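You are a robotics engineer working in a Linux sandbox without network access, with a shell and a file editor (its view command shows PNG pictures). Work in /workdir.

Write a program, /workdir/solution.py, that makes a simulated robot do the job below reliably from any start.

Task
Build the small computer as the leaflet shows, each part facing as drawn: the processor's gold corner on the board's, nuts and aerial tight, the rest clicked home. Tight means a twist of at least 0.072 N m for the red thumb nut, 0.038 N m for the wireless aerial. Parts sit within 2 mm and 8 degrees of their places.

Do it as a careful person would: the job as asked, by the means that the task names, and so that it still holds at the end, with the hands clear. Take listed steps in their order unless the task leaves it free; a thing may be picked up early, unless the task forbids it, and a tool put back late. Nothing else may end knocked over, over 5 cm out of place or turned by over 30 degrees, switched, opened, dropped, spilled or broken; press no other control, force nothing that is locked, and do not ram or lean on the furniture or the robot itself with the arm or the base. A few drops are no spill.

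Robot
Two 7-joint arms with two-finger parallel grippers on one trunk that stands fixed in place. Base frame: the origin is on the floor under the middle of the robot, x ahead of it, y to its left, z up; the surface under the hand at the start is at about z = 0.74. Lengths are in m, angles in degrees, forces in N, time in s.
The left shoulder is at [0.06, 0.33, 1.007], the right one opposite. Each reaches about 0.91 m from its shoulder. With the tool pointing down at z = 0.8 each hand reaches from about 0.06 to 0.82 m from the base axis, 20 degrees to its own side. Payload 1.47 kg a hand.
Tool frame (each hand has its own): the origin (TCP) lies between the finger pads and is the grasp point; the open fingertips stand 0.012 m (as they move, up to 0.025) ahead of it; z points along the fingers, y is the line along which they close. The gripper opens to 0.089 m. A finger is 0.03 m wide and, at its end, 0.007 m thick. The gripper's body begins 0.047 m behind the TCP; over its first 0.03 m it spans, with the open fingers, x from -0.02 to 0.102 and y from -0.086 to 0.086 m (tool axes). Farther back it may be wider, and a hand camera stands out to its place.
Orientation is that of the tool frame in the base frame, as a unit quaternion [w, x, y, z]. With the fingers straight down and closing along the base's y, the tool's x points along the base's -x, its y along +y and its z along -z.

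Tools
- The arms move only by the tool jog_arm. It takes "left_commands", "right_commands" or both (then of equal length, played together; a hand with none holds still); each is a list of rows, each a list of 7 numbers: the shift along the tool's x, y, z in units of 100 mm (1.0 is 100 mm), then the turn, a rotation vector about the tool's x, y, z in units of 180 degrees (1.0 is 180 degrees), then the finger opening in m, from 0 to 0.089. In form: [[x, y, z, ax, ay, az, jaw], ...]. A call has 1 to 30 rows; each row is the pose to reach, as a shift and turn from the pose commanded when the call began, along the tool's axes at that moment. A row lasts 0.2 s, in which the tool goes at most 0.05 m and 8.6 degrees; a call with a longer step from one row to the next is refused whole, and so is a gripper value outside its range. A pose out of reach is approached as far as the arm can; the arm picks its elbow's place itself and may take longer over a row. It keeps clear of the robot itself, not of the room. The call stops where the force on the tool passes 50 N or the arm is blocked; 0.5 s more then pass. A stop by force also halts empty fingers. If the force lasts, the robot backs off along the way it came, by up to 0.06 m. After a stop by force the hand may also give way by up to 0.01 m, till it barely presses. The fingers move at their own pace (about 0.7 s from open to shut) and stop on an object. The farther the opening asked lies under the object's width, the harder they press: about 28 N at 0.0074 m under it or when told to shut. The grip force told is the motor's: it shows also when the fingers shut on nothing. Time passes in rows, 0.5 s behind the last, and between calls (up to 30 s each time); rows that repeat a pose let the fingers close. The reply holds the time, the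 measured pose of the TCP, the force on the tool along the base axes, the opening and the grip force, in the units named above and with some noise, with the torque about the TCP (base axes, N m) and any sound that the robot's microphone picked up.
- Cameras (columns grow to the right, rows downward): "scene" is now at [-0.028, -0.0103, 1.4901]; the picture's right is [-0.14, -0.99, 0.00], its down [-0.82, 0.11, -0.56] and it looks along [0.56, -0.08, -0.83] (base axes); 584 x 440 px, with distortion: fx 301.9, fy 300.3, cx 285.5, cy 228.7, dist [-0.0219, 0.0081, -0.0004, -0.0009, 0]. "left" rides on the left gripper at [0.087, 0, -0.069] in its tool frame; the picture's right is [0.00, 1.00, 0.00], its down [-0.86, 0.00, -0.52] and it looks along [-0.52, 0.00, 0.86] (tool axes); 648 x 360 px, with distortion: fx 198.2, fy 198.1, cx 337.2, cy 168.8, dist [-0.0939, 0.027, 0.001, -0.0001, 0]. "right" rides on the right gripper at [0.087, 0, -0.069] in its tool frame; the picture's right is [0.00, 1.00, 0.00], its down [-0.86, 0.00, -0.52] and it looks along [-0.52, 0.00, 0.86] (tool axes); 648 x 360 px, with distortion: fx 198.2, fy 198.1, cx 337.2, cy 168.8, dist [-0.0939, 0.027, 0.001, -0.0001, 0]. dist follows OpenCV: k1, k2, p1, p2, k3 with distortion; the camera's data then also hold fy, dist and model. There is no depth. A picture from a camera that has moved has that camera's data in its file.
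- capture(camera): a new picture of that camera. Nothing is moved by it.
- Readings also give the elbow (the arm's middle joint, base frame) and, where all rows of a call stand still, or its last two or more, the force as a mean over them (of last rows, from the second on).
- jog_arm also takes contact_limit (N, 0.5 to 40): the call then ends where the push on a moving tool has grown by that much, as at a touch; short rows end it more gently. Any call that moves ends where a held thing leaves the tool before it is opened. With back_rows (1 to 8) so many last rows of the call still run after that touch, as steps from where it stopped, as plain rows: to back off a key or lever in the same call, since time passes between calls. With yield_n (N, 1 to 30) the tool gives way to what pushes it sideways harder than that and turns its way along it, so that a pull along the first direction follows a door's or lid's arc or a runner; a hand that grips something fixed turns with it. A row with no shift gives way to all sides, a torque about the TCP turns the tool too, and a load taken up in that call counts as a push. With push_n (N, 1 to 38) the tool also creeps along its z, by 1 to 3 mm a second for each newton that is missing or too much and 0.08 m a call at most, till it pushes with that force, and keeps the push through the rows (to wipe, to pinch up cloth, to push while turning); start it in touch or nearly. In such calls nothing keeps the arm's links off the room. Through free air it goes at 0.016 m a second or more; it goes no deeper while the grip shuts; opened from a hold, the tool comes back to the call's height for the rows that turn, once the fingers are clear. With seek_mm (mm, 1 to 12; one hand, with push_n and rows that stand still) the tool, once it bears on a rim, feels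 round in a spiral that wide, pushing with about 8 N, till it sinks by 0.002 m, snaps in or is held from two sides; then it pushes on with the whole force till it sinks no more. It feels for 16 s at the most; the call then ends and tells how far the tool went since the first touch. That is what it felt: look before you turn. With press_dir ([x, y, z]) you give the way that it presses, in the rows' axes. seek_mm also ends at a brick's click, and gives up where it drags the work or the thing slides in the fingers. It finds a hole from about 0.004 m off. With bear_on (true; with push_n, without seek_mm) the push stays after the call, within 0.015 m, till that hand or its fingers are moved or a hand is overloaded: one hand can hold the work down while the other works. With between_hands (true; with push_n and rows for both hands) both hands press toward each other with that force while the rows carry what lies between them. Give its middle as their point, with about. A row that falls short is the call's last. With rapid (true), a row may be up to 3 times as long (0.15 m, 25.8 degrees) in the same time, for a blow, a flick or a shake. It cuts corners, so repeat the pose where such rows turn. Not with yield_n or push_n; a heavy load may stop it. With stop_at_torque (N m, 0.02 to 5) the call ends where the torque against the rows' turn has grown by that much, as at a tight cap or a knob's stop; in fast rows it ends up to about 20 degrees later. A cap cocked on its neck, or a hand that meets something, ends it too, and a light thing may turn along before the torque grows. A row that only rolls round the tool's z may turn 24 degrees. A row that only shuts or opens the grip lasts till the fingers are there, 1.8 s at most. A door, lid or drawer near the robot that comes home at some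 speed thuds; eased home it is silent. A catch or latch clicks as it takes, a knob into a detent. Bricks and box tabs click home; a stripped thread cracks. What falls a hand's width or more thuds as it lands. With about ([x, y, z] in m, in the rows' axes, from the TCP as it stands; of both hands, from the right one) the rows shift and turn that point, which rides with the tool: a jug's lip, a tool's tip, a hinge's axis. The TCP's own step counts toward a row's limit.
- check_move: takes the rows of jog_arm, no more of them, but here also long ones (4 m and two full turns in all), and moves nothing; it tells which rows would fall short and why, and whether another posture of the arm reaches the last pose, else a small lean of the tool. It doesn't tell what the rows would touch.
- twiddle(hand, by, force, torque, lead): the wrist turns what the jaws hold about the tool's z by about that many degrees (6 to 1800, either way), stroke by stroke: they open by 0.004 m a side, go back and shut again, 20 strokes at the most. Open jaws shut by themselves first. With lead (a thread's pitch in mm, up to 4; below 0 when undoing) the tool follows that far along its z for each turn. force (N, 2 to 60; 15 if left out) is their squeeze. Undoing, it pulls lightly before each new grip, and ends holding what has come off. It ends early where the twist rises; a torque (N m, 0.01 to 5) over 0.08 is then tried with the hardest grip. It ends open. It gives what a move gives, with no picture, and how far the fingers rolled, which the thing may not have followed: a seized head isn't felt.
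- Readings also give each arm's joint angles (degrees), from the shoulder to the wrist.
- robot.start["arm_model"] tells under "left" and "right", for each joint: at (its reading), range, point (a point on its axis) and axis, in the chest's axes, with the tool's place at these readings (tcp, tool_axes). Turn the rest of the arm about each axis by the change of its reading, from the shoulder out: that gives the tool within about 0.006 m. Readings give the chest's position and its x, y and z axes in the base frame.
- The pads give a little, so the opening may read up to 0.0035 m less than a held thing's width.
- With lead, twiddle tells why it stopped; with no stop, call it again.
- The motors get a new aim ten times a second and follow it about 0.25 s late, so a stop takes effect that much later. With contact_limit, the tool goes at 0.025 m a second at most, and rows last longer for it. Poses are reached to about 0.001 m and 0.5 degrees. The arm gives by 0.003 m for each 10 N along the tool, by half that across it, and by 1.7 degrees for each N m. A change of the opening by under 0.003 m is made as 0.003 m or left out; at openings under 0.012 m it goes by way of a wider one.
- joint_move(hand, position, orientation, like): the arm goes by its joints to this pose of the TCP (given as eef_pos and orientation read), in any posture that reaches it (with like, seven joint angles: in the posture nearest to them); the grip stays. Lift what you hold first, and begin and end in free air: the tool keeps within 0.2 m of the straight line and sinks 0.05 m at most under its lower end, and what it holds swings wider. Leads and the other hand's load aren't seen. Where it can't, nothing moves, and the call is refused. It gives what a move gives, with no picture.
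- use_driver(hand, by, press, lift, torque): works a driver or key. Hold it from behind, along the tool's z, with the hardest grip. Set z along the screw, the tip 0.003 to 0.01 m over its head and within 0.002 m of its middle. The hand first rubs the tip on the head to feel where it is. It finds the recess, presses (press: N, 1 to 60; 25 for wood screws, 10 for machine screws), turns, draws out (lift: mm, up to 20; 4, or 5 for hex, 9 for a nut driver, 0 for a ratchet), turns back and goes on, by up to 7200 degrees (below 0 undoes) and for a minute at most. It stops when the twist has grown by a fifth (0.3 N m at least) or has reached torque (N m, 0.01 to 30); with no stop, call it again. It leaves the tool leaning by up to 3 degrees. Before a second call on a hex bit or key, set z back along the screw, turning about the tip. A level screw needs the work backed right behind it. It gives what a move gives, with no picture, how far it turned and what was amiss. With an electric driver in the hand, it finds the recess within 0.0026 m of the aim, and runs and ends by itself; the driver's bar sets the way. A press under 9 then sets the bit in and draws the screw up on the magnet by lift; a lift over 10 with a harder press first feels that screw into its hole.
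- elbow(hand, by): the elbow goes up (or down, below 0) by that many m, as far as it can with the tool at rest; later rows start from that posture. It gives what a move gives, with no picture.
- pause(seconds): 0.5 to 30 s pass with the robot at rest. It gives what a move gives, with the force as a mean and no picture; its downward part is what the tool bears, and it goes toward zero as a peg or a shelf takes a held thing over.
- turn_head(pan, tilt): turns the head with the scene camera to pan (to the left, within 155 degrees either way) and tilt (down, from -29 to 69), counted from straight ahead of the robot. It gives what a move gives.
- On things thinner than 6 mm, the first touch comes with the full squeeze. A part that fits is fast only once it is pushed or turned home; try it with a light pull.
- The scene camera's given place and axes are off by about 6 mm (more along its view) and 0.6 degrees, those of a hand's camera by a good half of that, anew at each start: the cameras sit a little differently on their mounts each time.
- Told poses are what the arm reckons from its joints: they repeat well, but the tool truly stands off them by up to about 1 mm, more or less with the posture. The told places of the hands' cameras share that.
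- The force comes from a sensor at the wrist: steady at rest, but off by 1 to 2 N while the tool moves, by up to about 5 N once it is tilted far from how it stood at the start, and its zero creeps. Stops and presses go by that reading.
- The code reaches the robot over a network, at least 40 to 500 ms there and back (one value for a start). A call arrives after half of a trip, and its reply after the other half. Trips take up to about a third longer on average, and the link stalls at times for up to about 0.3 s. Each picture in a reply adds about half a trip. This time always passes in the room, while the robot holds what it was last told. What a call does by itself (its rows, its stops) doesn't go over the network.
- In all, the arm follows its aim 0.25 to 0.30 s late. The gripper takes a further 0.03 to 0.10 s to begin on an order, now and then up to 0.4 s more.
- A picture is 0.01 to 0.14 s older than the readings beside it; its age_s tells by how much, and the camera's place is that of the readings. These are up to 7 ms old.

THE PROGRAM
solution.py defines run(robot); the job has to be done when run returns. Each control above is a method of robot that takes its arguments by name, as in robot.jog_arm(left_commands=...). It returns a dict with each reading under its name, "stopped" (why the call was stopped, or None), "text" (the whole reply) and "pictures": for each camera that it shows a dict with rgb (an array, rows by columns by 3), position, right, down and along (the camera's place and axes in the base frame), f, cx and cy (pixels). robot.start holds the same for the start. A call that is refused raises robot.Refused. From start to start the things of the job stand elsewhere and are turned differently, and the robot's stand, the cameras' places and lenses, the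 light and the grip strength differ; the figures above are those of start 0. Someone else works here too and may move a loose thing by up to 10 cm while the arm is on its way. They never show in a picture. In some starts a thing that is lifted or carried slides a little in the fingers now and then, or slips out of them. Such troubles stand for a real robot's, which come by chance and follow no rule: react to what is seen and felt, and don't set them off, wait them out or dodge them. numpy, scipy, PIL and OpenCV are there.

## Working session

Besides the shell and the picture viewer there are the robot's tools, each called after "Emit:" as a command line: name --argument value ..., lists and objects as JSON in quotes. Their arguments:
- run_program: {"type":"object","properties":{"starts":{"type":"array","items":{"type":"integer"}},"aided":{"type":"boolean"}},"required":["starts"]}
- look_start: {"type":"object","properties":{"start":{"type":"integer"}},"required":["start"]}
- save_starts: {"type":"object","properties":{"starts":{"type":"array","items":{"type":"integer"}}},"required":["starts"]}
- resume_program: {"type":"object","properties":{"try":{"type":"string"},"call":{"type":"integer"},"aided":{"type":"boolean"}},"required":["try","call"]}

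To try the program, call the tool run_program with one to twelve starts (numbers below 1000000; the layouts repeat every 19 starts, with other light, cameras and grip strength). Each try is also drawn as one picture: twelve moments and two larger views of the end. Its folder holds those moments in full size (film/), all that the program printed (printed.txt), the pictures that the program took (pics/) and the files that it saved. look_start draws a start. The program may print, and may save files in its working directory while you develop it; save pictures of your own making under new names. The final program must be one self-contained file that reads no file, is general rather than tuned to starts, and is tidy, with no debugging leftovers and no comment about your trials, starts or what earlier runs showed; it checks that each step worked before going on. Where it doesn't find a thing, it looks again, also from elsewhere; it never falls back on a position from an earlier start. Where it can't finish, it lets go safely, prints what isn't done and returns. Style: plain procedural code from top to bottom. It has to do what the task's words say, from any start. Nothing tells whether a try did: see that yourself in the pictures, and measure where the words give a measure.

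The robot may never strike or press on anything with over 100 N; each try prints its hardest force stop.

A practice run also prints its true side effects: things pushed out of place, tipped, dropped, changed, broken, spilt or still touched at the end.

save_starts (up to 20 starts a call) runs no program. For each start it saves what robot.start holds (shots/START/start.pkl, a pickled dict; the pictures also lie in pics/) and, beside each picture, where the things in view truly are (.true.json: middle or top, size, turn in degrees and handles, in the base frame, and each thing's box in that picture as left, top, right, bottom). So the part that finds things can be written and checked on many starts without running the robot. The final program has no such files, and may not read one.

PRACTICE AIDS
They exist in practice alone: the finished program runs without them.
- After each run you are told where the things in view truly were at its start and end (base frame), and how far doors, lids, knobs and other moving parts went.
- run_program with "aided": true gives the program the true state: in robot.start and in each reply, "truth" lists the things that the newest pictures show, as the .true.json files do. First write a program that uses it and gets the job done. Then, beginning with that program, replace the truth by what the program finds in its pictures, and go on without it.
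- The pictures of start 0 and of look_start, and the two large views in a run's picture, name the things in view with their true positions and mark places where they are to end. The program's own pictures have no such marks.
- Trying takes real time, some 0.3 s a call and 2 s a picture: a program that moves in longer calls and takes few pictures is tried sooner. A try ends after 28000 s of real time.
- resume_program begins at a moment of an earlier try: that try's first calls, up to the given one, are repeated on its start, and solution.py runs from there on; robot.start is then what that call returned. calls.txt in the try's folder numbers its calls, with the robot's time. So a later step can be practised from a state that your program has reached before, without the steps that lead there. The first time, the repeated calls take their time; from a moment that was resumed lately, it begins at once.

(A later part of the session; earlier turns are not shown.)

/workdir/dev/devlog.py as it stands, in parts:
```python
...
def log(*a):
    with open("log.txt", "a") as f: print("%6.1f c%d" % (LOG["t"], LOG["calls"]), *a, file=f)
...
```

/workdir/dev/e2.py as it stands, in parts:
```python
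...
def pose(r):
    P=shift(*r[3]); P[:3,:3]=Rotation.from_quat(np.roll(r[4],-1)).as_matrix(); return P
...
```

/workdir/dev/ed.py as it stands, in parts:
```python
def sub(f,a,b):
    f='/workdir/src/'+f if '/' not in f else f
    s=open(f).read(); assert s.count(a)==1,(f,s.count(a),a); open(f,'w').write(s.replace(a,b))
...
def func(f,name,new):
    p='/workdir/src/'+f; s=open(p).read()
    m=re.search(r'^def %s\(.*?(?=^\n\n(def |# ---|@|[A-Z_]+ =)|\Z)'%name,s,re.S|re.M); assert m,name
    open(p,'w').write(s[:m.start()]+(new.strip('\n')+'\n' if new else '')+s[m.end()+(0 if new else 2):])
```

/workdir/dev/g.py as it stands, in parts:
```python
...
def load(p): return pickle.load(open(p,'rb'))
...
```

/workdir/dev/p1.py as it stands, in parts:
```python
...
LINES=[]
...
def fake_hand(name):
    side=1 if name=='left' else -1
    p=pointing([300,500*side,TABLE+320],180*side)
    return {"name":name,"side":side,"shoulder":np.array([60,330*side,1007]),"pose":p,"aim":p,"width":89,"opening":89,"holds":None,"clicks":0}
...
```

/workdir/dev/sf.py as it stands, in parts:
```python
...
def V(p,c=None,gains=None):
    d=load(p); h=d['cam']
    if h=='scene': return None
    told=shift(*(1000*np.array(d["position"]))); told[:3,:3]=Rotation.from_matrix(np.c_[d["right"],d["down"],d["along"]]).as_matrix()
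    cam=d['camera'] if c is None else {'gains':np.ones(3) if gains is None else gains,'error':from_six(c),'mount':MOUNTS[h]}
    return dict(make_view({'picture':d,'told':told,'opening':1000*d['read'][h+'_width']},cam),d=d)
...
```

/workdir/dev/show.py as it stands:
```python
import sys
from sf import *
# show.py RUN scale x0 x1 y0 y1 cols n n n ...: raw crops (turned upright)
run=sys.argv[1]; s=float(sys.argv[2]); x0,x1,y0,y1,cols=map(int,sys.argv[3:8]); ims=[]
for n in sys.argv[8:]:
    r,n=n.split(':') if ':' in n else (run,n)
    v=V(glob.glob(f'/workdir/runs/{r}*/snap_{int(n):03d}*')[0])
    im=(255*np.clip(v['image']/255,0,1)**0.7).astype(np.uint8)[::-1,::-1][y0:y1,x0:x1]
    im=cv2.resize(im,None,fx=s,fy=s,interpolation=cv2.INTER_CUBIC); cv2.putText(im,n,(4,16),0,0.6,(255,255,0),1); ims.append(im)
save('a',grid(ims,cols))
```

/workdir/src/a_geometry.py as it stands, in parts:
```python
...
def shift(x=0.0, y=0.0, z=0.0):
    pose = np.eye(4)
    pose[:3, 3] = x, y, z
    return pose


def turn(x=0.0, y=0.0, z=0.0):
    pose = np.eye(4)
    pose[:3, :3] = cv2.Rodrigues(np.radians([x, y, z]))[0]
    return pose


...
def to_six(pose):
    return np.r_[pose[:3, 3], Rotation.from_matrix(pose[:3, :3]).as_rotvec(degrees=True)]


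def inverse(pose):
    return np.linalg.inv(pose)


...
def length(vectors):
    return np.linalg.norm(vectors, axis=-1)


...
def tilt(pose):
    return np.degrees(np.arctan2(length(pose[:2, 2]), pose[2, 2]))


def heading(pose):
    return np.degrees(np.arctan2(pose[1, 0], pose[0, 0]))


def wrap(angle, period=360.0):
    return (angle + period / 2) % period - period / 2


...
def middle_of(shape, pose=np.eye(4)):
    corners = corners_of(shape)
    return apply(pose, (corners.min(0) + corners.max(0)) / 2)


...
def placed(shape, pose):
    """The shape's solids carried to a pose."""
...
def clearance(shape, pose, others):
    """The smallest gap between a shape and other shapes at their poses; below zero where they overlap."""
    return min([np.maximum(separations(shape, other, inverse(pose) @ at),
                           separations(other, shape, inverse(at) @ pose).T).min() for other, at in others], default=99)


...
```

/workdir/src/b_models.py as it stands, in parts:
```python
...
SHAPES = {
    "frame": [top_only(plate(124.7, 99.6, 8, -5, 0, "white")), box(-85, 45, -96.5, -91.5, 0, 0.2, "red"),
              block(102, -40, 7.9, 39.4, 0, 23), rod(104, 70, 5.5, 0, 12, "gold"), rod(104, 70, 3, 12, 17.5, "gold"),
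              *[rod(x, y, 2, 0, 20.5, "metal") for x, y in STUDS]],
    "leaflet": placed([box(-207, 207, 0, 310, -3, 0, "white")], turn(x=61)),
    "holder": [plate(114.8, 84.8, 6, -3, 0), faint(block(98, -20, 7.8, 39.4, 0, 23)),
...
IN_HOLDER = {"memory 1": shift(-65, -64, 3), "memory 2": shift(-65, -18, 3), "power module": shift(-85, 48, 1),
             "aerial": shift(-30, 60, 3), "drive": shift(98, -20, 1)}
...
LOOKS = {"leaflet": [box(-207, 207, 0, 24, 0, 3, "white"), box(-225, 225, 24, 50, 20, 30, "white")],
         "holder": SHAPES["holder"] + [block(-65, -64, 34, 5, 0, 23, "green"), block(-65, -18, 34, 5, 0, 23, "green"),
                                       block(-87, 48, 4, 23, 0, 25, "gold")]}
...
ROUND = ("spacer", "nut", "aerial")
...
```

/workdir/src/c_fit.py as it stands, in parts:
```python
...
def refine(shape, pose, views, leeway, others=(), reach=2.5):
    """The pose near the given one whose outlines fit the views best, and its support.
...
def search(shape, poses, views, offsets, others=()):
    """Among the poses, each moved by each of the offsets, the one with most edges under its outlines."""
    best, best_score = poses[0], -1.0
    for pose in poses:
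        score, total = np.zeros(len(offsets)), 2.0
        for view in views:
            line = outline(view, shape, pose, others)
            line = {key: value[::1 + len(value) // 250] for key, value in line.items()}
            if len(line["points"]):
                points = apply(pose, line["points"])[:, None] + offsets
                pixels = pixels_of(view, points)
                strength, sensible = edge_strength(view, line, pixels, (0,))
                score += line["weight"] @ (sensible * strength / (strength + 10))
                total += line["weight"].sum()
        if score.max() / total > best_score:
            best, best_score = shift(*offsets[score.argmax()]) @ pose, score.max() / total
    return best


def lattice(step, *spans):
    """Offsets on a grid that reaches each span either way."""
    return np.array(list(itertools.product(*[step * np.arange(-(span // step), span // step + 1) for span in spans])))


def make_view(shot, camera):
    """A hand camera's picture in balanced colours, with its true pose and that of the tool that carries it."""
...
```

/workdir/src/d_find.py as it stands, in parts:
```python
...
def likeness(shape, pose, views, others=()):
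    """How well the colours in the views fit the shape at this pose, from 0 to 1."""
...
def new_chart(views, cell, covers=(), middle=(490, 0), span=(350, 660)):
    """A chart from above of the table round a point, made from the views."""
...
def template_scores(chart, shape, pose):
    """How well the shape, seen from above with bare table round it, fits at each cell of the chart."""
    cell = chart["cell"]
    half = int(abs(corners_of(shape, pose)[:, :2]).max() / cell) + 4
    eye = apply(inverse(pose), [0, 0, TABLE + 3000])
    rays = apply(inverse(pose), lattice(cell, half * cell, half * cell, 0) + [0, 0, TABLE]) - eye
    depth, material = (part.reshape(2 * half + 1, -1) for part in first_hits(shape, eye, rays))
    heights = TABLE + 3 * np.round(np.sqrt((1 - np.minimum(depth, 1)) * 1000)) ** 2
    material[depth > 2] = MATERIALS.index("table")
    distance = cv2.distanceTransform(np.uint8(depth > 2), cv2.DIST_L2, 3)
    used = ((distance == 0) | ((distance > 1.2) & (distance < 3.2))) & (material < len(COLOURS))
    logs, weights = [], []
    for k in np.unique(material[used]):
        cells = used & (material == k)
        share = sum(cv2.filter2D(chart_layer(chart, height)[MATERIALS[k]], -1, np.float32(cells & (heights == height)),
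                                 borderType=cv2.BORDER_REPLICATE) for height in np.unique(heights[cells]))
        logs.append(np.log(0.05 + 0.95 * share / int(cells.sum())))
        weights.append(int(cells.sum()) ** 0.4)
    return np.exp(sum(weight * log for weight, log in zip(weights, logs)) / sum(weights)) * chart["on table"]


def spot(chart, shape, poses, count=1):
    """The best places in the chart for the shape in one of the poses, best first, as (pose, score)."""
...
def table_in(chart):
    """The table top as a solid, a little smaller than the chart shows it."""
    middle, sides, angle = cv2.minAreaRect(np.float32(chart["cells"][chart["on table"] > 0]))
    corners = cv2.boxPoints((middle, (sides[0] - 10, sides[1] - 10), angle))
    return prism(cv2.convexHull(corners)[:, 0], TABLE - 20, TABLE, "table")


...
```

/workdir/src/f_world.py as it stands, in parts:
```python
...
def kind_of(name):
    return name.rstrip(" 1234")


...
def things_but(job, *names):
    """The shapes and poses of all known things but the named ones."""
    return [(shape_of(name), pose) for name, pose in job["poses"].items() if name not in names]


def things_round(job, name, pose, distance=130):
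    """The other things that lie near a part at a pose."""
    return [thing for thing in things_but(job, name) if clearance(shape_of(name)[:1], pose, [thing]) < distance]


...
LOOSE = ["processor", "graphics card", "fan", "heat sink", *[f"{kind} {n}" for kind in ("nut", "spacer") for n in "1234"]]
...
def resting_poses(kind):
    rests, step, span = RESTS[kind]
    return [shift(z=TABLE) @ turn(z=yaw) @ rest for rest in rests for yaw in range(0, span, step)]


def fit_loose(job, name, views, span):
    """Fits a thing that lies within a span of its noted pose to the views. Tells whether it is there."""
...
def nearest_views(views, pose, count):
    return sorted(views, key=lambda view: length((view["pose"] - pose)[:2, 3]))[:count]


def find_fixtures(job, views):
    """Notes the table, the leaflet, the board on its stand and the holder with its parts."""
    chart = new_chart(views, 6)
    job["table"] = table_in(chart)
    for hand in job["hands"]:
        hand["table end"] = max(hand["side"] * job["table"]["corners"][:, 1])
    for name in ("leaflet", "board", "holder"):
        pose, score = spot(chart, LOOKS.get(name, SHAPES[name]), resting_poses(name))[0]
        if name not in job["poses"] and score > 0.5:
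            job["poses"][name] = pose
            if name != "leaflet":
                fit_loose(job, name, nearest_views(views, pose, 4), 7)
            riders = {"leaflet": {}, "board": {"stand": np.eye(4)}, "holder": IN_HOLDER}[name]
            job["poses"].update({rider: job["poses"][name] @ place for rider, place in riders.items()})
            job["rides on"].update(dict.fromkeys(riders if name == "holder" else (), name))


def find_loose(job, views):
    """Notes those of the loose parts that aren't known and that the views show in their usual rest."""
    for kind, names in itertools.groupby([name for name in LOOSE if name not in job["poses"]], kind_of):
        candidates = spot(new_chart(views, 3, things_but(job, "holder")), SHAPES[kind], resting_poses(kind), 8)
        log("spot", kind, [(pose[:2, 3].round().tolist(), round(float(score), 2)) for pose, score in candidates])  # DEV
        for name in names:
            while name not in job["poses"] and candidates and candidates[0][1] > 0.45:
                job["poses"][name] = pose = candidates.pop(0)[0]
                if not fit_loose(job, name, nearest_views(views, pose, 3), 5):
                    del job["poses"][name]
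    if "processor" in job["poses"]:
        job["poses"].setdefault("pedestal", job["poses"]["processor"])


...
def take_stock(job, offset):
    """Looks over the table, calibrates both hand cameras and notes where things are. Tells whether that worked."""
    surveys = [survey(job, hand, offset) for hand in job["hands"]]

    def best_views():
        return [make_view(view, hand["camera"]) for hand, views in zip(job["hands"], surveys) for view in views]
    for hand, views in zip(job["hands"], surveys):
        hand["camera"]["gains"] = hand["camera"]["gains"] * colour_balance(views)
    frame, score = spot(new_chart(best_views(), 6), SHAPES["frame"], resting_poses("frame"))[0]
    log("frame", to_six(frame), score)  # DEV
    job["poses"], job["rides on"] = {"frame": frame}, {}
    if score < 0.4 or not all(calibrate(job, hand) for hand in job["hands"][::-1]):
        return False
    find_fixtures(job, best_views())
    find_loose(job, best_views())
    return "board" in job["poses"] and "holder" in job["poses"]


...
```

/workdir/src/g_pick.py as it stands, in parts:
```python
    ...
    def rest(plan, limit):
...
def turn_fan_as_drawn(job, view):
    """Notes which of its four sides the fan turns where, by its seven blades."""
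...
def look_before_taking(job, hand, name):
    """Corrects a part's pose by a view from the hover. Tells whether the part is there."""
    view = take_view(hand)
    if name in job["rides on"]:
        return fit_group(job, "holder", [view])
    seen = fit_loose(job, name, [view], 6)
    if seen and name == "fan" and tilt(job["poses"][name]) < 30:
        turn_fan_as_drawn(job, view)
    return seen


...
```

```bash
cd /workdir/dev && cat sf.py; grep " view " ../runs/029_start23/log.txt | awk '{c=substr($2,2)+0} c==175 || c==549 || c==261'; for r in 17 18 21 32; do grep -A0 "load board" -B1 ../runs/029_start$r/log.txt | grep view; done
```

```text
import re,glob,pickle,time
import os; os.environ['OPENBLAS_NUM_THREADS']='1'
for f in sorted(glob.glob('/workdir/src/*.py')): exec(compile(open(f).read(),f,'exec'))
from g import load,save,grid
np.set_printoptions(suppress=True,linewidth=160,precision=2)
MR=np.eye(4); MR[:3,:3]=np.array([[0,1,0],[-0.8556,0,-0.5176],[-0.5176,0,0.8556]]).T
MOUNTS={'right':shift(86.9,-0.6,-69.08)@MR,'left':shift(86.4,-1.0,-69.1)@MR}
def V(p,c=None,gains=None):
    d=load(p); h=d['cam']
    if h=='scene': return None
    told=shift(*(1000*np.array(d["position"]))); told[:3,:3]=Rotation.from_matrix(np.c_[d["right"],d["down"],d["along"]]).as_matrix()
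    cam=d['camera'] if c is None else {'gains':np.ones(3) if gains is None else gains,'error':from_six(c),'mount':MOUNTS[h]}
    return dict(make_view({'picture':d,'told':told,'opening':1000*d['read'][h+'_width']},cam),d=d)
def corrected(v,c): return dict(v,pose=v['told']@from_six(c))
def draw(view,items,s=4,pad=12,maxw=900,others=()):
    L=[match_edges(view,sh,T,1.0,[o for j,o in enumerate(items) if j!=i]+list(others)) for i,(sh,T) in enumerate(items)]
    P=np.vstack([l['pixels'] for l in L])
    if not len(P): return np.zeros((10,10,3),np.uint8)
    lo=np.maximum(P.min(0)-pad,0).astype(int); hi=(P.max(0)+pad).astype(int)
    im=(255*(view['image'][lo[1]:hi[1],lo[0]:hi[0]]/255)**0.6).astype(np.uint8); s=min(s,maxw/max(im.shape[:2]))
    im=cv2.resize(im,None,fx=s,fy=s,interpolation=cv2.INTER_CUBIC)
    for l in L:
        for p,t,o in zip(l['pixels'],l['trust'],l['offset']):
            q=((p-lo+0.5)*s-0.5).round().astype(int); im[max(q[1]-1,0):q[1]+1,max(q[0]-1,0):q[0]+1]=(0,255,0) if t>0.3 and abs(o)<0.8 else (255,0,255)
    return im[::-1,::-1].copy()
def shapefit(objs,views,corr0,free_corr=True,sig=1.0,its=(2,1.5,1,1,1),vs=(0.4,0.4,0.4,0.1,0.1,0.1),name='a',cols=3,maxw=620,show=None):
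    """objs: list of (text, pose, leeway); text has {name=value} or {name} fields"""
    par={}
    for t,_,_ in objs:
        for n,v in re.findall(r'\{(\w+)=([-\d.]+)\}',t): par[n]=float(v)
    names=list(par); p0=np.array([par[n] for n in names]); codes=[compile(re.sub(r'\{(\w+)(=[-\d.]+)?\}',r'P_\1',t),'m','eval') for t,_,_ in objs]
    def build(p): 
        g=dict(globals(),**{'P_'+n:v for n,v in zip(names,p)}); return [eval(c,g) for c in codes]
    ed=lambda sh:np.vstack([s['edges'] for s in sh if s['outlined']])
    n=len(names); no=len(objs); nv=len(views)
    x=np.r_[np.zeros(n+6*no),corr0 if free_corr else np.zeros(9),np.zeros(6*nv)]; ic=n+6*no
    lee=np.r_[[sig]*n,np.concatenate([o[2] for o in objs]),[4,4,4,.4,.4,.4,1,1,1] if free_corr else [1e-3]*9,list(vs)*nv]
    def getview(x,k):
        v=corrected(views[k],x[ic:ic+9]) if free_corr else dict(views[k]); D=v['tool']@from_six(x[ic+9+6*k:ic+15+6*k])@inverse(v['tool']); v['pose']=D@v['pose']; v['tool']=D@v['tool']; return v
    for reach in its:
        shapes=build(p0+x[:n]); E0=[ed(s) for s in shapes]; dE=[[ed(s) for s in build(p0+x[:n]+0.01*e)] for e in np.eye(n)]
        poses=[o[1]@from_six(x[n+6*i:n+6*i+6]) for i,o in enumerate(objs)]
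        R=[];J=[];W=[]
        for k in range(nv):
            v=getview(x,k)
            for i in range(no):
                l=match_edges(v,shapes[i],poses[i],reach,[(shapes[j],poses[j]) for j in range(no) if j!=i])
                if not len(l['points']): continue
                def f(x,E=None):
                    v=getview(x,k); ll=l if E is None else dict(l,points=E[l['edge'],0]+l['along'][:,None]*(E[l['edge'],1]-E[l['edge'],0]))
                    return misses(ll,v['lens'],inverse(v['pose'])@objs[i][1]@from_six(x[n+6*i:n+6*i+6]))
                r=f(x); j=np.zeros((len(r),len(x)),np.float32)
                for a in range(n):
                    if np.abs(dE[a][i]-E0[i]).max()>0: j[:,a]=(f(x,dE[a][i])-r)/0.01
                for a in [*range(n+6*i,n+6*i+6),*range(ic,ic+9),*range(ic+9+6*k,ic+15+6*k)]:
                    y=x.copy(); y[a]+=0.01; j[:,a]=(f(y)-r)/0.01
                R.append(r);J.append(j);W.append(l['weight']*l['trust'])
        R=np.concatenate(R);J=np.vstack(J).astype(float);W=np.concatenate(W); d=np.zeros(len(x))
        for _ in range(4):
            w=W/(1+((R+J@d)/(0.4*reach))**2); H=(J.T*w)@J+np.diag(1/lee**2); d=-np.linalg.solve(H,(J.T*w)@R+x/lee**2)
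        x=x+d
    sd=np.sqrt(np.diag(np.linalg.inv(H)))
    print('median miss',np.median(abs(R+J@d)[W>0.5]).round(3),len(R))
    print(' '.join(f'{a}={b:.2f}({c:.1f})' for a,b,c in zip(names,p0+x[:n],sd)))
    poses=[o[1]@from_six(x[n+6*i:n+6*i+6]) for i,o in enumerate(objs)]; shapes=build(p0+x[:n])
    for i,T in enumerate(poses): print('pose',to_six(T),x[n+6*i:n+6*i+6])
    if free_corr: print('corr',x[ic:ic+9],sd[ic:ic+9])
    print('view sd',x[ic+9:].reshape(-1,6).std(0))
    save(name,grid([draw(getview(x,k),list(zip(shapes,poses)),6,maxw=maxw) for k in (show or range(nv))],cols))
    return x[ic:ic+9],poses
X3=np.array([0.05,2.4,-3.88,0.25,0.24,-0.04,0.24,-0.73,-0.06])
def AB(c=X3): return [V(p,c) for p in sorted(glob.glob('/workdir/runs/005_start3/snap*'))],[V(p,c) for p in sorted(glob.glob('/workdir/runs/007_start3/snap*'))]
 301.9 c175 view 31 left
 455.7 c261 view 38 left
 972.3 c549 view 67 left
 327.7 c186 view 31 left
 419.1 c228 view 40 left
 333.9 c187 view 32 left
 432.2 c212 view 40 left
```

```bash
cd /workdir/dev && python3 show.py 029 0.8 0 648 0 360 2 029_start27:36 029_start23:31 029_start23:67 029_start17:31 029_start18:40 029_start21:32; grep -h "plan board" ../runs/029_start{17,18,21,32}/log.txt; grep -h -A1 "load board" ../runs/029_start{17,18,21,32}/log.txt | grep group
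```

```text
 299.0 c168 plan board left cost 1.8 31.2 41.2 [90.16 -0.03 -0.02] [  0.  -52.   25.1] fitting
 397.3 c214 plan board left cost 1.6 31.2 41.2 [90.   -0.04  0.02] [  0.  -52.   25.1] fitting
 311.0 c173 plan board left cost 1.8 31.2 41.2 [90.   -0.03  0.  ] [  0.  -52.   25.1] fitting
 407.7 c199 plan board left cost 2.7 31.2 41.2 [90.33 -0.04 -0.01] [  0.  -52.   25.1] fitting
 327.7 c186 group frame [-1.   -0.06  0.07  0.01 -0.01 -0.03] edges 0.98
 419.1 c228 group frame [ 0.36 -0.04 -0.25 -0.07  0.03  0.09] edges 0.98
 333.9 c187 group frame [ 0.    0.02  0.14  0.01 -0.02 -0.07] edges 0.96
 432.2 c212 group frame [-0.74 -0.96 -0.27  0.01  0.09  0.25] edges 0.98
```

View /workdir/pics/a.png

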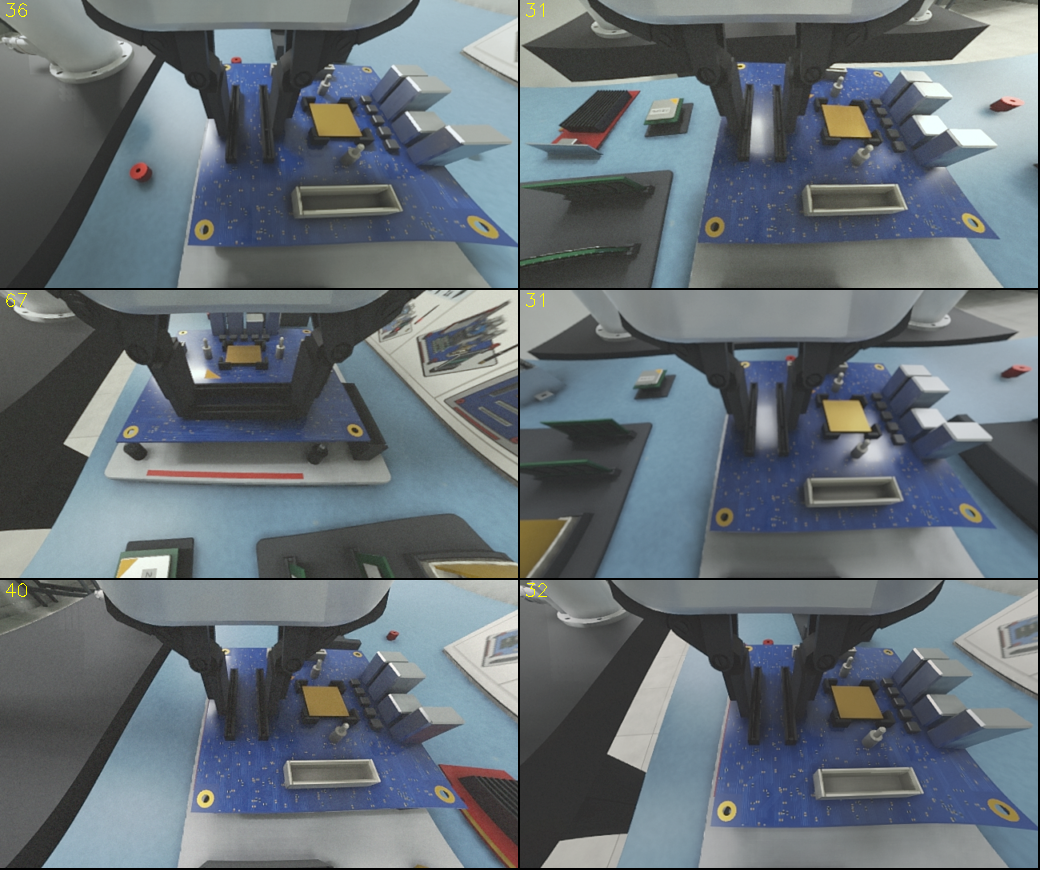

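```bash
cd /workdir/dev && cat p1.py; python3 - <<'E'
from sf import *
for s in (17,18,21,23,27,32):
    m=sorted(glob.glob(f'/workdir/runs/029_start{s}/mark_*.pkl'),key=lambda p:int(p.split('_')[-1][:-4]))[0]
    job,_=pickle.load(open(m,'rb')); P=job['poses']
    print(s,'leaflet',to_six(P['leaflet']) if 'leaflet' in P else None,'rel board',(P['leaflet']-P['board'])[:2,3] if 'leaflet' in P else None, len(P))
E
python3 show.py 029_start27 0.8 0 648 0 360 2 0 1 2 3
```

```text
# offline survey check + planner timing on recorded runs
from sf import *
import sf,sys
LINES=[]
sf.log=lambda *a:LINES.append(a)
def fake_hand(name):
    side=1 if name=='left' else -1
    p=pointing([300,500*side,TABLE+320],180*side)
    return {"name":name,"side":side,"shoulder":np.array([60,330*side,1007]),"pose":p,"aim":p,"width":89,"opening":89,"holds":None,"clicks":0}
def job_of(R):
    cache='/tmp/job_%s.pkl'%R
    if os.path.exists(cache) and 'fresh' not in sys.argv: return pickle.load(open(cache,'rb'))
    fs=sorted(glob.glob('/workdir/runs/%s/snap_*'%R)); cam={}
    for f in fs[::-1]:
        d=load(f); cam.setdefault(d['cam'],d['camera'])
        if len(cam)==2: break
    vs=[V(f) for f in fs[:8]]; vs=[make_view(v,cam[v['d']['cam']]) for v in vs]
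    job={"hands":[fake_hand('left'),fake_hand('right')],"poses":{"frame":load(fs[19])['poses']['frame']},"rides on":{},"last seen":{},"failed":[],"chance":np.random.default_rng(0)}
    t=time.time(); raw=[make_view(v,dict(cam[v['d']['cam']],error=np.eye(4))) for v in vs]
    fr,sc=spot(new_chart(raw,6),SHAPES['frame'],resting_poses('frame'))[0]
    find_fixtures(job,vs); find_loose(job,vs)
    old=load(fs[18])['poses']; out=[]
    for n,p in old.items():
        c=[q for m,q in job['poses'].items() if kind_of(m)==kind_of(n)]
        d=min([length((q-p)[:3,3]) for q in c],default=999)
        if d>1.5: out.append('%s %.1f'%(n,d))
    print(R,'frame %.2f'%sc,to_six(inverse(job['poses']['frame'])@fr)[[0,1,5]],'%.0fs'%(time.time()-t),len(job['poses']),len(old),out)
    print('   ',[(l[1],[s for _,s in l[2]][:5 if l[1] in('nut','spacer') else 2]) for l in LINES if l[0]=='spot']); LINES.clear()
    pickle.dump(job,open(cache,'wb')); return job
RUNS=['021_start%d'%n for n in (0,1,2,4,5,6,7,8)]+['022_start%d'%n for n in range(9,15)]
if __name__=='__main__':
    for R in RUNS[int(sys.argv[1])::2]: job_of(R)
17 leaflet [ 592. -150.  743.   -0.   -0.  -90.] rel board [ 159.53 -379.81] 23
18 leaflet [640.   6. 743.  -0.  -0. -96.] rel board [ 208.37 -224.28] 23
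21 leaflet [730. -48. 743.  -0.  -0. -93.] rel board [ 197.58 -277.79] 23
23 leaflet [682.  90. 743.  -0.  -0. -93.] rel board [ 150.12 -189.88] 23
27 leaflet [190. 612. 743.   0.   0. -81.] rel board [-241.78  232.37] 23
32 leaflet [694. -54. 743.   0.   0. -87.] rel board [ 161.59 -333.44] 23
```

View /workdir/pics/a.png

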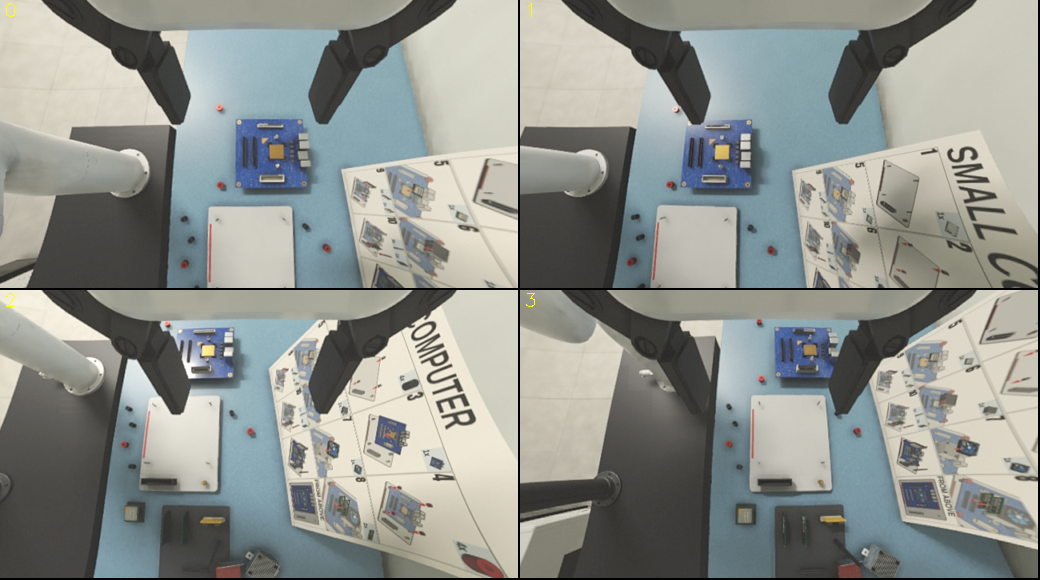

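```bash
cd /workdir/dev && cat ed.py && python3 - <<'E'
from ed import *
sub('f_world','''        hand["table end"] = max(hand["side"] * job["table"]["corners"][:, 1])
''','''        hand["table end"] = max(hand["side"] * job["table"]["corners"][:, 1])
    chart["on table"] = cv2.erode(chart["on table"], np.ones((19, 19)))
''')
E
ls ../runs | tr '\n' ' '; du -sh ../runs; df -h /workdir | tail -1
cat > lf.py <<'E'
from p1 import *
def go(R):
    fs=sorted(glob.glob('/workdir/runs/%s/snap_*'%R)); cam={}
    for f in fs[:30][::-1]:
        d=load(f); cam.setdefault(d['cam'],d['camera'])
        if len(cam)==2: break
    vs=[V(f) for f in fs[:8]]; vs=[make_view(v,cam[v['d']['cam']]) for v in vs]
    chart=new_chart(vs,6); t=table_in(chart); chart["on table"] = cv2.erode(chart["on table"], np.ones((19, 19)))
    c=spot(chart,LOOKS['leaflet'],resting_poses('leaflet'),40); pose=c[0][0]
    second=max([s for p,s in c if length((p-pose)[:2,3])>150],default=0)
    near=nearest_views(vs,pose,6)
    f=search(SHAPES['leaflet'],[pose@turn(z=y) for y in range(-4,5,1)],near,lattice(2,14,24,0))
    f,e=refine(SHAPES['leaflet'],f,near,[5,5,.5,2,.1,2])
    print(R,to_six(pose)[[0,1,5]],'%.2f %.2f'%(c[0][1],second),to_six(inverse(pose)@f),'%.2f'%e, t['corners'][:4,:2].min(0).round(),t['corners'][:4,:2].max(0).round(),flush=True)
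for R in sys.argv[1:]: go(R)
E
export OMP_NUM_THREADS=1; (python3 lf.py 029_start{17,18,21,23,27,32} 021_start{0,1,5,6,7} > /tmp/a.txt &  python3 lf.py 022_start{9,10,11,12,14} 026_start3 $(cd ../runs; ls -d *start15 *start16 | tail -3) > /tmp/b.txt; wait); cat /tmp/a.txt /tmp/b.txt
```

```text
def sub(f,a,b):
    f='/workdir/src/'+f if '/' not in f else f
    s=open(f).read(); assert s.count(a)==1,(f,s.count(a),a); open(f,'w').write(s.replace(a,b))
import re
def func(f,name,new):
    p='/workdir/src/'+f; s=open(p).read()
    m=re.search(r'^def %s\(.*?(?=^\n\n(def |# ---|@|[A-Z_]+ =)|\Z)'%name,s,re.S|re.M); assert m,name
    open(p,'w').write(s[:m.start()]+(new.strip('\n')+'\n' if new else '')+s[m.end()+(0 if new else 2):])
002_start1 003_start0 004_start3 005_start3 006_start3 007_start3 008_start3 009_start0 009_start1 009_start2 009_start4 009_start5 009_start6 009_start7 009_start8 009_start9 010_start3 011_start3 012_start3 013_start3 014_start3 015_start3 016_start3 017_start3 018_start3 019_start3 020_start3 021_start0 021_start1 021_start2 021_start4 021_start5 021_start6 021_start7 021_start8 022_start10 022_start11 022_start12 022_start13 022_start14 022_start9 023_start1 024_start1 024_start4 024_start5 024_start7 025_start13 025_start15 025_start16 025_start3 026_start10 026_start2 026_start3 026_start6 026_start8 026_start9 027_start13 027_start6 028_start6 029_start17 029_start18 029_start21 029_start23 029_start27 029_start32 6.1G	../runs
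/dev/vda        252G  7.6G   74G  10% /
029_start17 [ 592. -150.  -90.] 0.67 0.63 [ 1.33  1.53  0.61 -1.77 -0.12  1.51] 0.65 [ 189. -655.] [833. 643.]
029_start18 [640.   6. -96.] 0.68 0.62 [ 3.98 -1.06  0.61  0.8   0.05 -0.24] 0.65 [ 189. -655.] [833. 655.]
029_start21 [730. -48. -93.] 0.67 0.64 [-1.21 -3.75  0.58 -0.43  0.09 -0.41] 0.77 [ 291. -655.] [833. 655.]
029_start23 [682.  90. -93.] 0.67 0.63 [-3.06 -0.05  0.56  4.38 -0.04  1.6 ] 0.69 [ 285. -655.] [833. 655.]
029_start27 [640. 126. -84.] 0.66 0.62 [-3.25 -0.69  0.55  4.47  0.01  0.03] 0.60 [ 189. -619.] [833. 655.]
029_start32 [688. -48. -90.] 0.66 0.60 [ 0.2   1.19 -0.25 -0.38  0.01  2.02] 0.72 [ 291. -655.] [833. 655.]
021_start0 [748. -72. -90.] 0.69 0.62 [ 1.56 -0.08  0.78  0.07  0.03  1.1 ] 0.58 [ 291. -655.] [833. 655.]
021_start1 [592. 114. -87.] 0.66 0.61 [-4.28 -0.42  0.71  2.17 -0.05 -1.11] 0.63 [ 183. -655.] [833. 649.]
021_start5 [670. 138. -81.] 0.67 0.59 [ 5.41  1.57  1.09  3.77 -0.04  1.53] 0.66 [ 237. -655.] [833. 655.]
021_start6 [640.  36. -90.] 0.67 0.62 [ 1.12  2.    0.78  0.81 -0.04  1.45] 0.51 [ 237. -619.] [833. 655.]
021_start7 [634. 120. -90.] 0.67 0.61 [-5.08  3.13  0.71 -0.58  0.06 -0.01] 0.60 [ 237. -655.] [833. 655.]
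022_start9 [598. -18. -81.] 0.68 0.62 [-8.56 -1.59  0.46 -0.46 -0.02 -0.25] 0.53 [ 189. -655.] [833. 655.]
022_start10 [ 706. -126.  -75.] 0.67 0.65 [ 1.18  1.13 -0.01 -0.4   0.01 -0.22] 0.71 [ 291. -655.] [833. 655.]
022_start11 [628. -24. -84.] 0.67 0.63 [-1.41 -4.17  0.98 -0.61  0.12 -0.64] 0.68 [ 189. -655.] [833. 655.]
022_start12 [ 682. -114.  -90.] 0.67 0.61 [-4.1   3.13  0.6  -0.22  0.04  0.54] 0.74 [ 243. -655.] [833. 655.]
022_start14 [664.  30. -81.] 0.66 0.65 [ 0.65 -0.15  0.27 -0.17  0.07  1.97] 0.55 [ 243. -655.] [833. 655.]
026_start3 [ 628.   42. -102.] 0.67 0.61 [ 9.46 -0.81  1.27  0.47  0.02  1.31] 0.45 [ 189. -655.] [833. 655.]
025_start15 [610. -36. -90.] 0.66 0.60 [ 1.75  0.78  1.7  -0.3  -0.04 -0.23] 0.66 [ 189. -655.] [833. 655.]
025_start16 [688. -66. -87.] 0.68 0.62 [ 0.8  -3.8   1.26 -0.47  0.18  1.32] 0.71 [ 243. -655.] [833. 655.]Traceback (most recent call last):
  File "<stdin>", line 2, in <module>
  File "/workdir/dev/ed.py", line 3, in sub
    s=open(f).read(); assert s.count(a)==1,(f,s.count(a),a); open(f,'w').write(s.replace(a,b))
      ~~~~^^^
FileNotFoundError: [Errno 2] No such file or directory: '/workdir/src/f_world'
```

```bash
cd /workdir/dev && python3 - <<'E'
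from ed import *
func('f_world.py','find_fixtures','''
def find_fixtures(job, views):
    """Notes the table, the leaflet, the board on its stand and the holder with its parts."""
    chart = new_chart(views, 6)
    job["table"] = table_in(chart)
    for hand in job["hands"]:
        hand["table end"] = max(hand["side"] * job["table"]["corners"][:, 1])
    feet = [pose for pose, _ in spot(chart, LOOKS["leaflet"], resting_poses("leaflet"), 40)]
    pose = search(SHAPES["leaflet"], feet, views, lattice(3, 9, 9, 0))
    job["poses"]["leaflet"], _ = refine(SHAPES["leaflet"], pose, views, [5, 5, 0.3, 1, 0.1, 2], reach=4)
    for name, riders in [("board", {"stand": np.eye(4)}), ("holder", IN_HOLDER)]:
        pose, score = spot(chart, LOOKS.get(name, SHAPES[name]), resting_poses(name))[0]
        if score > 0.5:
            job["poses"][name] = pose
            fit_loose(job, name, nearest_views(views, pose, 4), 7)
            job["poses"].update({rider: job["poses"][name] @ place for rider, place in riders.items()})
''')
sub('f_world.py','''    job["poses"], job["rides on"] = {"frame": frame}, {}
''','''    job["poses"], job["rides on"] = {"frame": frame}, dict.fromkeys(IN_HOLDER, "holder")
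''')
sub('d_find.py','''    return np.exp(sum(weight * log for weight, log in zip(weights, logs)) / sum(weights)) * chart["on table"]
''','''    on_table = cv2.erode(chart["on table"], np.ones((min(half, 19),) * 2))
    return np.exp(sum(weight * log for weight, log in zip(weights, logs)) / sum(weights)) * on_table
''')
sub('c_fit.py','''        if score.max() / total > best_score:
            best, best_score = shift(*offsets[score.argmax()]) @ pose, score.max() / total
''','''        score *= (1 - 0.004 * length(offsets)) / total
        if score.max() > best_score:
            best, best_score = shift(*offsets[score.argmax()]) @ pose, score.max()
''')
sub('c_fit.py','''the one with most edges under its outlines."""''','''the one with most edges under its outlines; short offsets win ties."""''')
E
cat > lf.py <<'E'
from p1 import *
def go(R):
    fs=sorted(glob.glob('/workdir/runs/%s/snap_*'%R)); cam={}
    for f in fs[:30][::-1]:
        d=load(f); cam.setdefault(d['cam'],d['camera'])
        if len(cam)==2: break
    vs=[V(f) for f in fs[:8]]; vs=[make_view(v,cam[v['d']['cam']]) for v in vs]
    chart=new_chart(vs,6); out=[]
    for n in ('frame','board','holder'):
        c=spot(chart,LOOKS.get(n,SHAPES[n]),resting_poses(n),60); pose=c[0][0]
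        flip=spot(chart,LOOKS.get(n,SHAPES[n]),[p for p in resting_poses(n) if abs(wrap(heading(p)-heading(pose)))>45])[0][1]
        out.append('%s %.2f/%.2f/%.2f'%(n[0],c[0][1],max([s for p,s in c if length((p-pose)[:2,3])>60],default=0),flip))
    job={"hands":[fake_hand('left'),fake_hand('right')],"poses":{"frame":load(fs[19])['poses']['frame']},"rides on":{},"last seen":{},"failed":[]}
    find_fixtures(job,vs); fits=[l[3] for l in LINES if l[0]=='fit']; LINES.clear(); find_loose(job,vs)
    print(R,*out,to_six(job['poses']['leaflet'])[[0,1,5]].round(),*fits,len(job['poses']),[[s for _,s in l[2]][(3 if l[1] in('nut','spacer') else 0):][:2] for l in LINES if l[0]=='spot'],flush=True); LINES.clear()
for R in sys.argv[1:]: go(R)
E
export OMP_NUM_THREADS=1; (python3 lf.py 029_start{17,18,21,23,27,32} 021_start{0,1,5,6} > /tmp/a.txt &  python3 lf.py 021_start7 022_start{9,10,11,12,14} 026_start3 025_start{15,16} > /tmp/b.txt; wait); cat /tmp/a.txt /tmp/b.txt | sed 's/edges /e/g; s/ colours /c/g; s/0\././g'
```

```text
029_start17 f .90/.47/.48 b .76/.35/.52 h .75/.46/.48 [ 594. -153.  -89.] e.76c.75 e.86c.79 23 [[.75, .47], [.78, .55], [.77, .43], [.77, .6], [.84, .62], [.89, .69]]
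029_start18 f .89/.51/.51 b .74/.35/.53 h .75/.43/.48 [639.   5. -96.] e.82c.77 e.92c.74 23 [[.79, .47], [.85, .56], [.83, .45], [.75, .58], [.82, .58], [.89, .7]]
029_start21 f .93/.49/.49 b .77/.34/.49 h .78/.45/.48 [726. -47. -93.] e.89c.75 e.92c.79 23 [[.77, .46], [.84, .57], [.81, .46], [.76, .54], [.86, .57], [.88, .69]]
029_start23 f .90/.51/.52 b .79/.34/.51 h .73/.42/.47 [682.  93. -91.] e.86c.79 e.76c.73 23 [[.67, .46], [.65, .58], [.78, .44], [.69, .54], [.84, .51], [.88, .72]]
029_start27 f .91/.54/.51 b .74/.38/.51 h .76/.46/.50 [639. 129. -84.] e.77c.74 e.82c.86 23 [[.71, .44], [.66, .61], [.82, .49], [.62, .57], [.7, .57], [.9, .78]]
029_start32 f .85/.49/.53 b .67/.35/.51 h .76/.43/.47 [689. -59. -88.] e.81c.73 e.82c.78 23 [[.7, .43], [.67, .47], [.77, .48], [.76, .55], [.87, .54], [.87, .72]]
021_start0 f .88/.49/.49 b .79/.32/.52 h .84/.47/.51 [748. -74. -89.] e.81c.78 e.80c.84 23 [[.82, .49], [.84, .56], [.76, .42], [.69, .52], [.89, .51], [.91, .63]]
021_start1 f .86/.48/.51 b .80/.35/.50 h .78/.46/.51 [591. 118. -88.] e.82c.75 e.72c.85 23 [[.63, .41], [.59, .52], [.81, .43], [.71, .56], [.8, .61], [.88, .73]]
021_start5 f .93/.52/.49 b .77/.36/.51 h .76/.46/.48 [673. 133. -79.] e.89c.77 e.84c.81 23 [[.69, .46], [.77, .55], [.74, .4], [.73, .54], [.85, .57], [.84, .69]]
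021_start6 f .85/.54/.50 b .70/.38/.48 h .79/.45/.51 [642.  35. -89.] e.85c.72 e.59c.87 23 [[.69, .46], [.64, .56], [.74, .41], [.74, .58], [.84, .61], [.86, .84]]
021_start7 f .90/.51/.51 b .79/.34/.53 h .79/.47/.50 [637. 114. -9.] e.89c.78 e.85c.83 23 [[.76, .47], [.85, .54], [.82, .44], [.65, .51], [.87, .55], [.88, .69]]
022_start9 f .91/.54/.50 b .77/.34/.54 h .80/.48/.49 [595. -1. -81.] e.81c.77 e.54c.80 23 [[.79, .48], [.81, .56], [.78, .45], [.66, .59], [.7, .49], [.88, .79]]
022_start10 f .89/.53/.49 b .69/.33/.49 h .82/.52/.50 [ 707. -127.  -75.] e.78c.73 e.88c.80 23 [[.78, .48], [.67, .49], [.75, .42], [.69, .58], [.87, .52], [.82, .79]]
022_start11 f .89/.51/.50 b .72/.32/.53 h .76/.42/.47 [624. -27. -85.] e.81c.77 e.92c.71 23 [[.75, .45], [.84, .56], [.78, .43], [.67, .58], [.84, .57], [.86, .69]]
022_start12 f .94/.54/.54 b .74/.40/.49 h .79/.47/.49 [ 685. -11.  -89.] e.85c.75 e.89c.83 23 [[.78, .46], [.67, .5], [.78, .44], [.75, .57], [.76, .53], [.9, .68]]
022_start14 f .93/.53/.49 b .73/.35/.51 h .78/.46/.49 [664.  29. -79.] e.86c.74 e.64c.78 23 [[.69, .45], [.8, .62], [.73, .42], [.64, .54], [.71, .57], [.86, .78]]
026_start3 f .91/.56/.52 b .77/.36/.53 h .80/.45/.50 [ 624.   34. -101.] e.80c.77 e.84c.78 23 [[.78, .47], [.75, .55], [.81, .43], [.71, .55], [.8, .59], [.77, .76]]
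025_start15 f .92/.50/.53 b .78/.37/.53 h .71/.45/.45 [611. -38. -9.] e.83c.75 e.84c.70 23 [[.78, .46], [.75, .53], [.79, .44], [.72, .54], [.81, .62], [.89, .69]]
025_start16 f .91/.50/.54 b .75/.33/.50 h .79/.47/.50 [686. -74. -86.] e.85c.76 e.68c.87 23 [[.72, .46], [.81, .52], [.75, .45], [.7, .52], [.85, .53], [.89, .72]]
```

```bash
cd /workdir/dev && python3 - <<'E'
from ed import *
func('f_world.py','fit_loose','''
def best_fit(job, name, pose, views, span):
    """How a thing that lies within a span of a pose fits the views best, as (merit, pose)."""
    kind = kind_of(name)
    others, middle = things_round(job, name, pose), shift(*middle_of(SHAPES[kind], pose))
    shape = placed(SHAPES[kind], inverse(middle) @ pose)
    spins = kind in ROUND and not 10 < tilt(pose) < 170
    turns = [0] if spins else range(-6, 7, 3)
    propped = kind == "graphics card" or (kind in ("heat sink", "fan") and clearance(SHAPES[kind], pose, others) < 1)
    rise, lean = (3, 4) if propped and name not in job["last seen"] else (0.4, 0.1)
    found = search(shape, [middle @ turn(z=yaw) for yaw in turns], views, lattice(1, span, span, 0), others)
    found, edges = refine(shape, found, views, [3, 3, rise, lean, lean, 0.01 if spins else 4], others, 1.5)
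    colours = likeness(shape, found, views, others)
    log("fit", name, to_six(inverse(middle) @ found), "edges %.2f colours %.2f" % (edges, colours))  # DEV
    return edges + colours, found @ inverse(middle) @ pose
''')
sub('f_world.py','''            job["poses"][name] = pose
            fit_loose(job, name, nearest_views(views, pose, 4), 7)
''','''            _, job["poses"][name] = best_fit(job, name, pose, nearest_views(views, pose, 4), 7)
''')
func('f_world.py','find_loose','''
def find_loose(job, views):
    """Notes those of the loose parts that the views show in their usual rest."""
    for kind, names in itertools.groupby(LOOSE, kind_of):
        chart, found = new_chart(views, 3, things_but(job, "holder")), []
        for pose, score in spot(chart, SHAPES[kind], resting_poses(kind), 10):
            merit, pose = best_fit(job, kind, pose, nearest_views(views, pose, 4), 5)
            found.append((merit + score, pose))
        found.sort(key=first, reverse=True)
        log("spot", kind, [(pose[:2, 3].round().tolist(), round(float(score), 2)) for score, pose in found])  # DEV
        job["poses"].update({name: pose for name, (merit, pose) in zip(names, found) if merit > 1.6})
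''')
sub('g_pick.py','''    seen = fit_loose(job, name, [view], 6)
    if seen and name == "fan" and tilt(job["poses"][name]) < 30:
        turn_fan_as_drawn(job, view)
    return seen
''','''    merit, pose = best_fit(job, name, job["poses"][name], [view], 6)
    if merit > 0.9:
        job["poses"][name] = pose
    if name == "fan" and tilt(pose) < 30:
        turn_fan_as_drawn(job, view)
    return merit > 0.9
''')
E
cat > lf.py <<'E'
from p1 import *
def go(R):
    fs=sorted(glob.glob('/workdir/runs/%s/snap_*'%R)); cam={}
    for f in fs[:30][::-1]:
        d=load(f); cam.setdefault(d['cam'],d['camera'])
        if len(cam)==2: break
    vs=[V(f) for f in fs[:8]]; vs=[make_view(v,cam[v['d']['cam']]) for v in vs]
    job={"hands":[fake_hand('left'),fake_hand('right')],"poses":{"frame":load(fs[19])['poses']['frame']},"rides on":{},"last seen":{},"failed":[]}
    t=time.time(); find_fixtures(job,vs); LINES.clear(); find_loose(job,vs)
    print(R,len(job['poses']),'%.0fs'%(time.time()-t),[[s for _,s in l[2]][(3 if l[1] in('nut','spacer') else 0):][:2] for l in LINES if l[0]=='spot'],flush=True); LINES.clear()
for R in sys.argv[1:]: go(R)
E
export OMP_NUM_THREADS=1; (python3 lf.py 029_start{17,18,21,23,27,32} 021_start{0,1,5,6} > /tmp/a.txt &  python3 lf.py 021_start7 022_start{9,10,11,12,14} 026_start3 025_start{15,16} > /tmp/b.txt; wait); cat /tmp/a.txt /tmp/b.txt
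```

```text
029_start17 22 29s [[2.01, 1.23], [2.11, 1.86], [2.51, 2.14], [2.38, 1.55], [2.57, 2.31], [2.34, 2.01]]
029_start18 22 24s [[2.05, 1.28], [2.46, 2.07], [2.64, 2.27], [2.3, 1.54], [2.6, 2.38], [2.56, 2.06]]
029_start21 22 27s [[2.11, 1.27], [2.34, 1.99], [2.58, 1.48], [2.3, 1.57], [2.73, 2.37], [2.55, 1.98]]
029_start23 22 28s [[1.87, 1.39], [1.93, 1.76], [2.21, 1.82], [2.17, 1.65], [2.42, 2.31], [2.6, 1.97]]
029_start27 22 20s [[1.94, 1.15], [2.33, 2.09], [2.6, 1.5], [2.16, 1.55], [2.43, 2.4], [2.66, 2.17]]
029_start32 22 24s [[1.94, 1.54], [2.28, 1.58], [2.42, 2.12], [2.31, 1.58], [2.52, 1.48], [2.3, 2.04]]
021_start0 22 30s [[2.0, 1.53], [2.3, 2.0], [2.38, 2.01], [1.89, 1.32], [2.63, 2.31], [2.56, 1.86]]
021_start1 22 31s [[1.76, 1.27], [1.84, 1.68], [2.44, 2.02], [2.2, 1.97], [2.36, 2.3], [2.37, 2.02]]
021_start5 22 28s [[1.8, 1.4], [2.23, 1.6], [2.15, 1.4], [2.16, 1.53], [2.58, 2.31], [1.94, 1.87]]
021_start6 22 25s [[1.73, 1.18], [1.97, 1.66], [1.94, 1.56], [2.02, 1.49], [2.4, 2.28], [2.17, 1.79]]
021_start7 22 30s [[1.97, 1.2], [2.35, 2.01], [2.54, 1.56], [1.94, 1.46], [2.36, 2.34], [2.19, 1.82]]
022_start9 22 26s [[1.97, 1.24], [2.29, 1.6], [2.2, 1.8], [1.97, 1.56], [2.26, 2.1], [2.27, 1.66]]
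022_start10 22 30s [[2.01, 1.23], [2.2, 1.67], [2.33, 1.98], [1.93, 1.41], [2.4, 2.06], [2.28, 1.37]]
022_start11 22 29s [[2.04, 1.27], [2.32, 1.96], [2.51, 2.18], [1.95, 1.49], [2.54, 2.25], [2.34, 2.04]]
022_start12 22 25s [[2.16, 1.27], [2.21, 1.51], [2.55, 1.44], [2.46, 1.63], [2.55, 2.33], [2.61, 2.04]]
022_start14 22 26s [[1.88, 1.41], [2.23, 1.73], [2.26, 1.9], [1.85, 1.34], [2.27, 2.12], [2.13, 2.06]]
026_start3 22 28s [[2.14, 1.42], [2.13, 1.91], [2.28, 1.28], [2.26, 1.64], [2.47, 2.37], [2.43, 1.64]]
025_start15 22 32s [[2.19, 1.43], [2.32, 2.03], [2.55, 2.21], [2.36, 1.52], [2.62, 2.36], [2.57, 1.93]]
025_start16 22 26s [[2.03, 1.23], [2.33, 1.7], [2.43, 2.15], [2.2, 1.5], [2.56, 2.24], [2.23, 1.87]]
```

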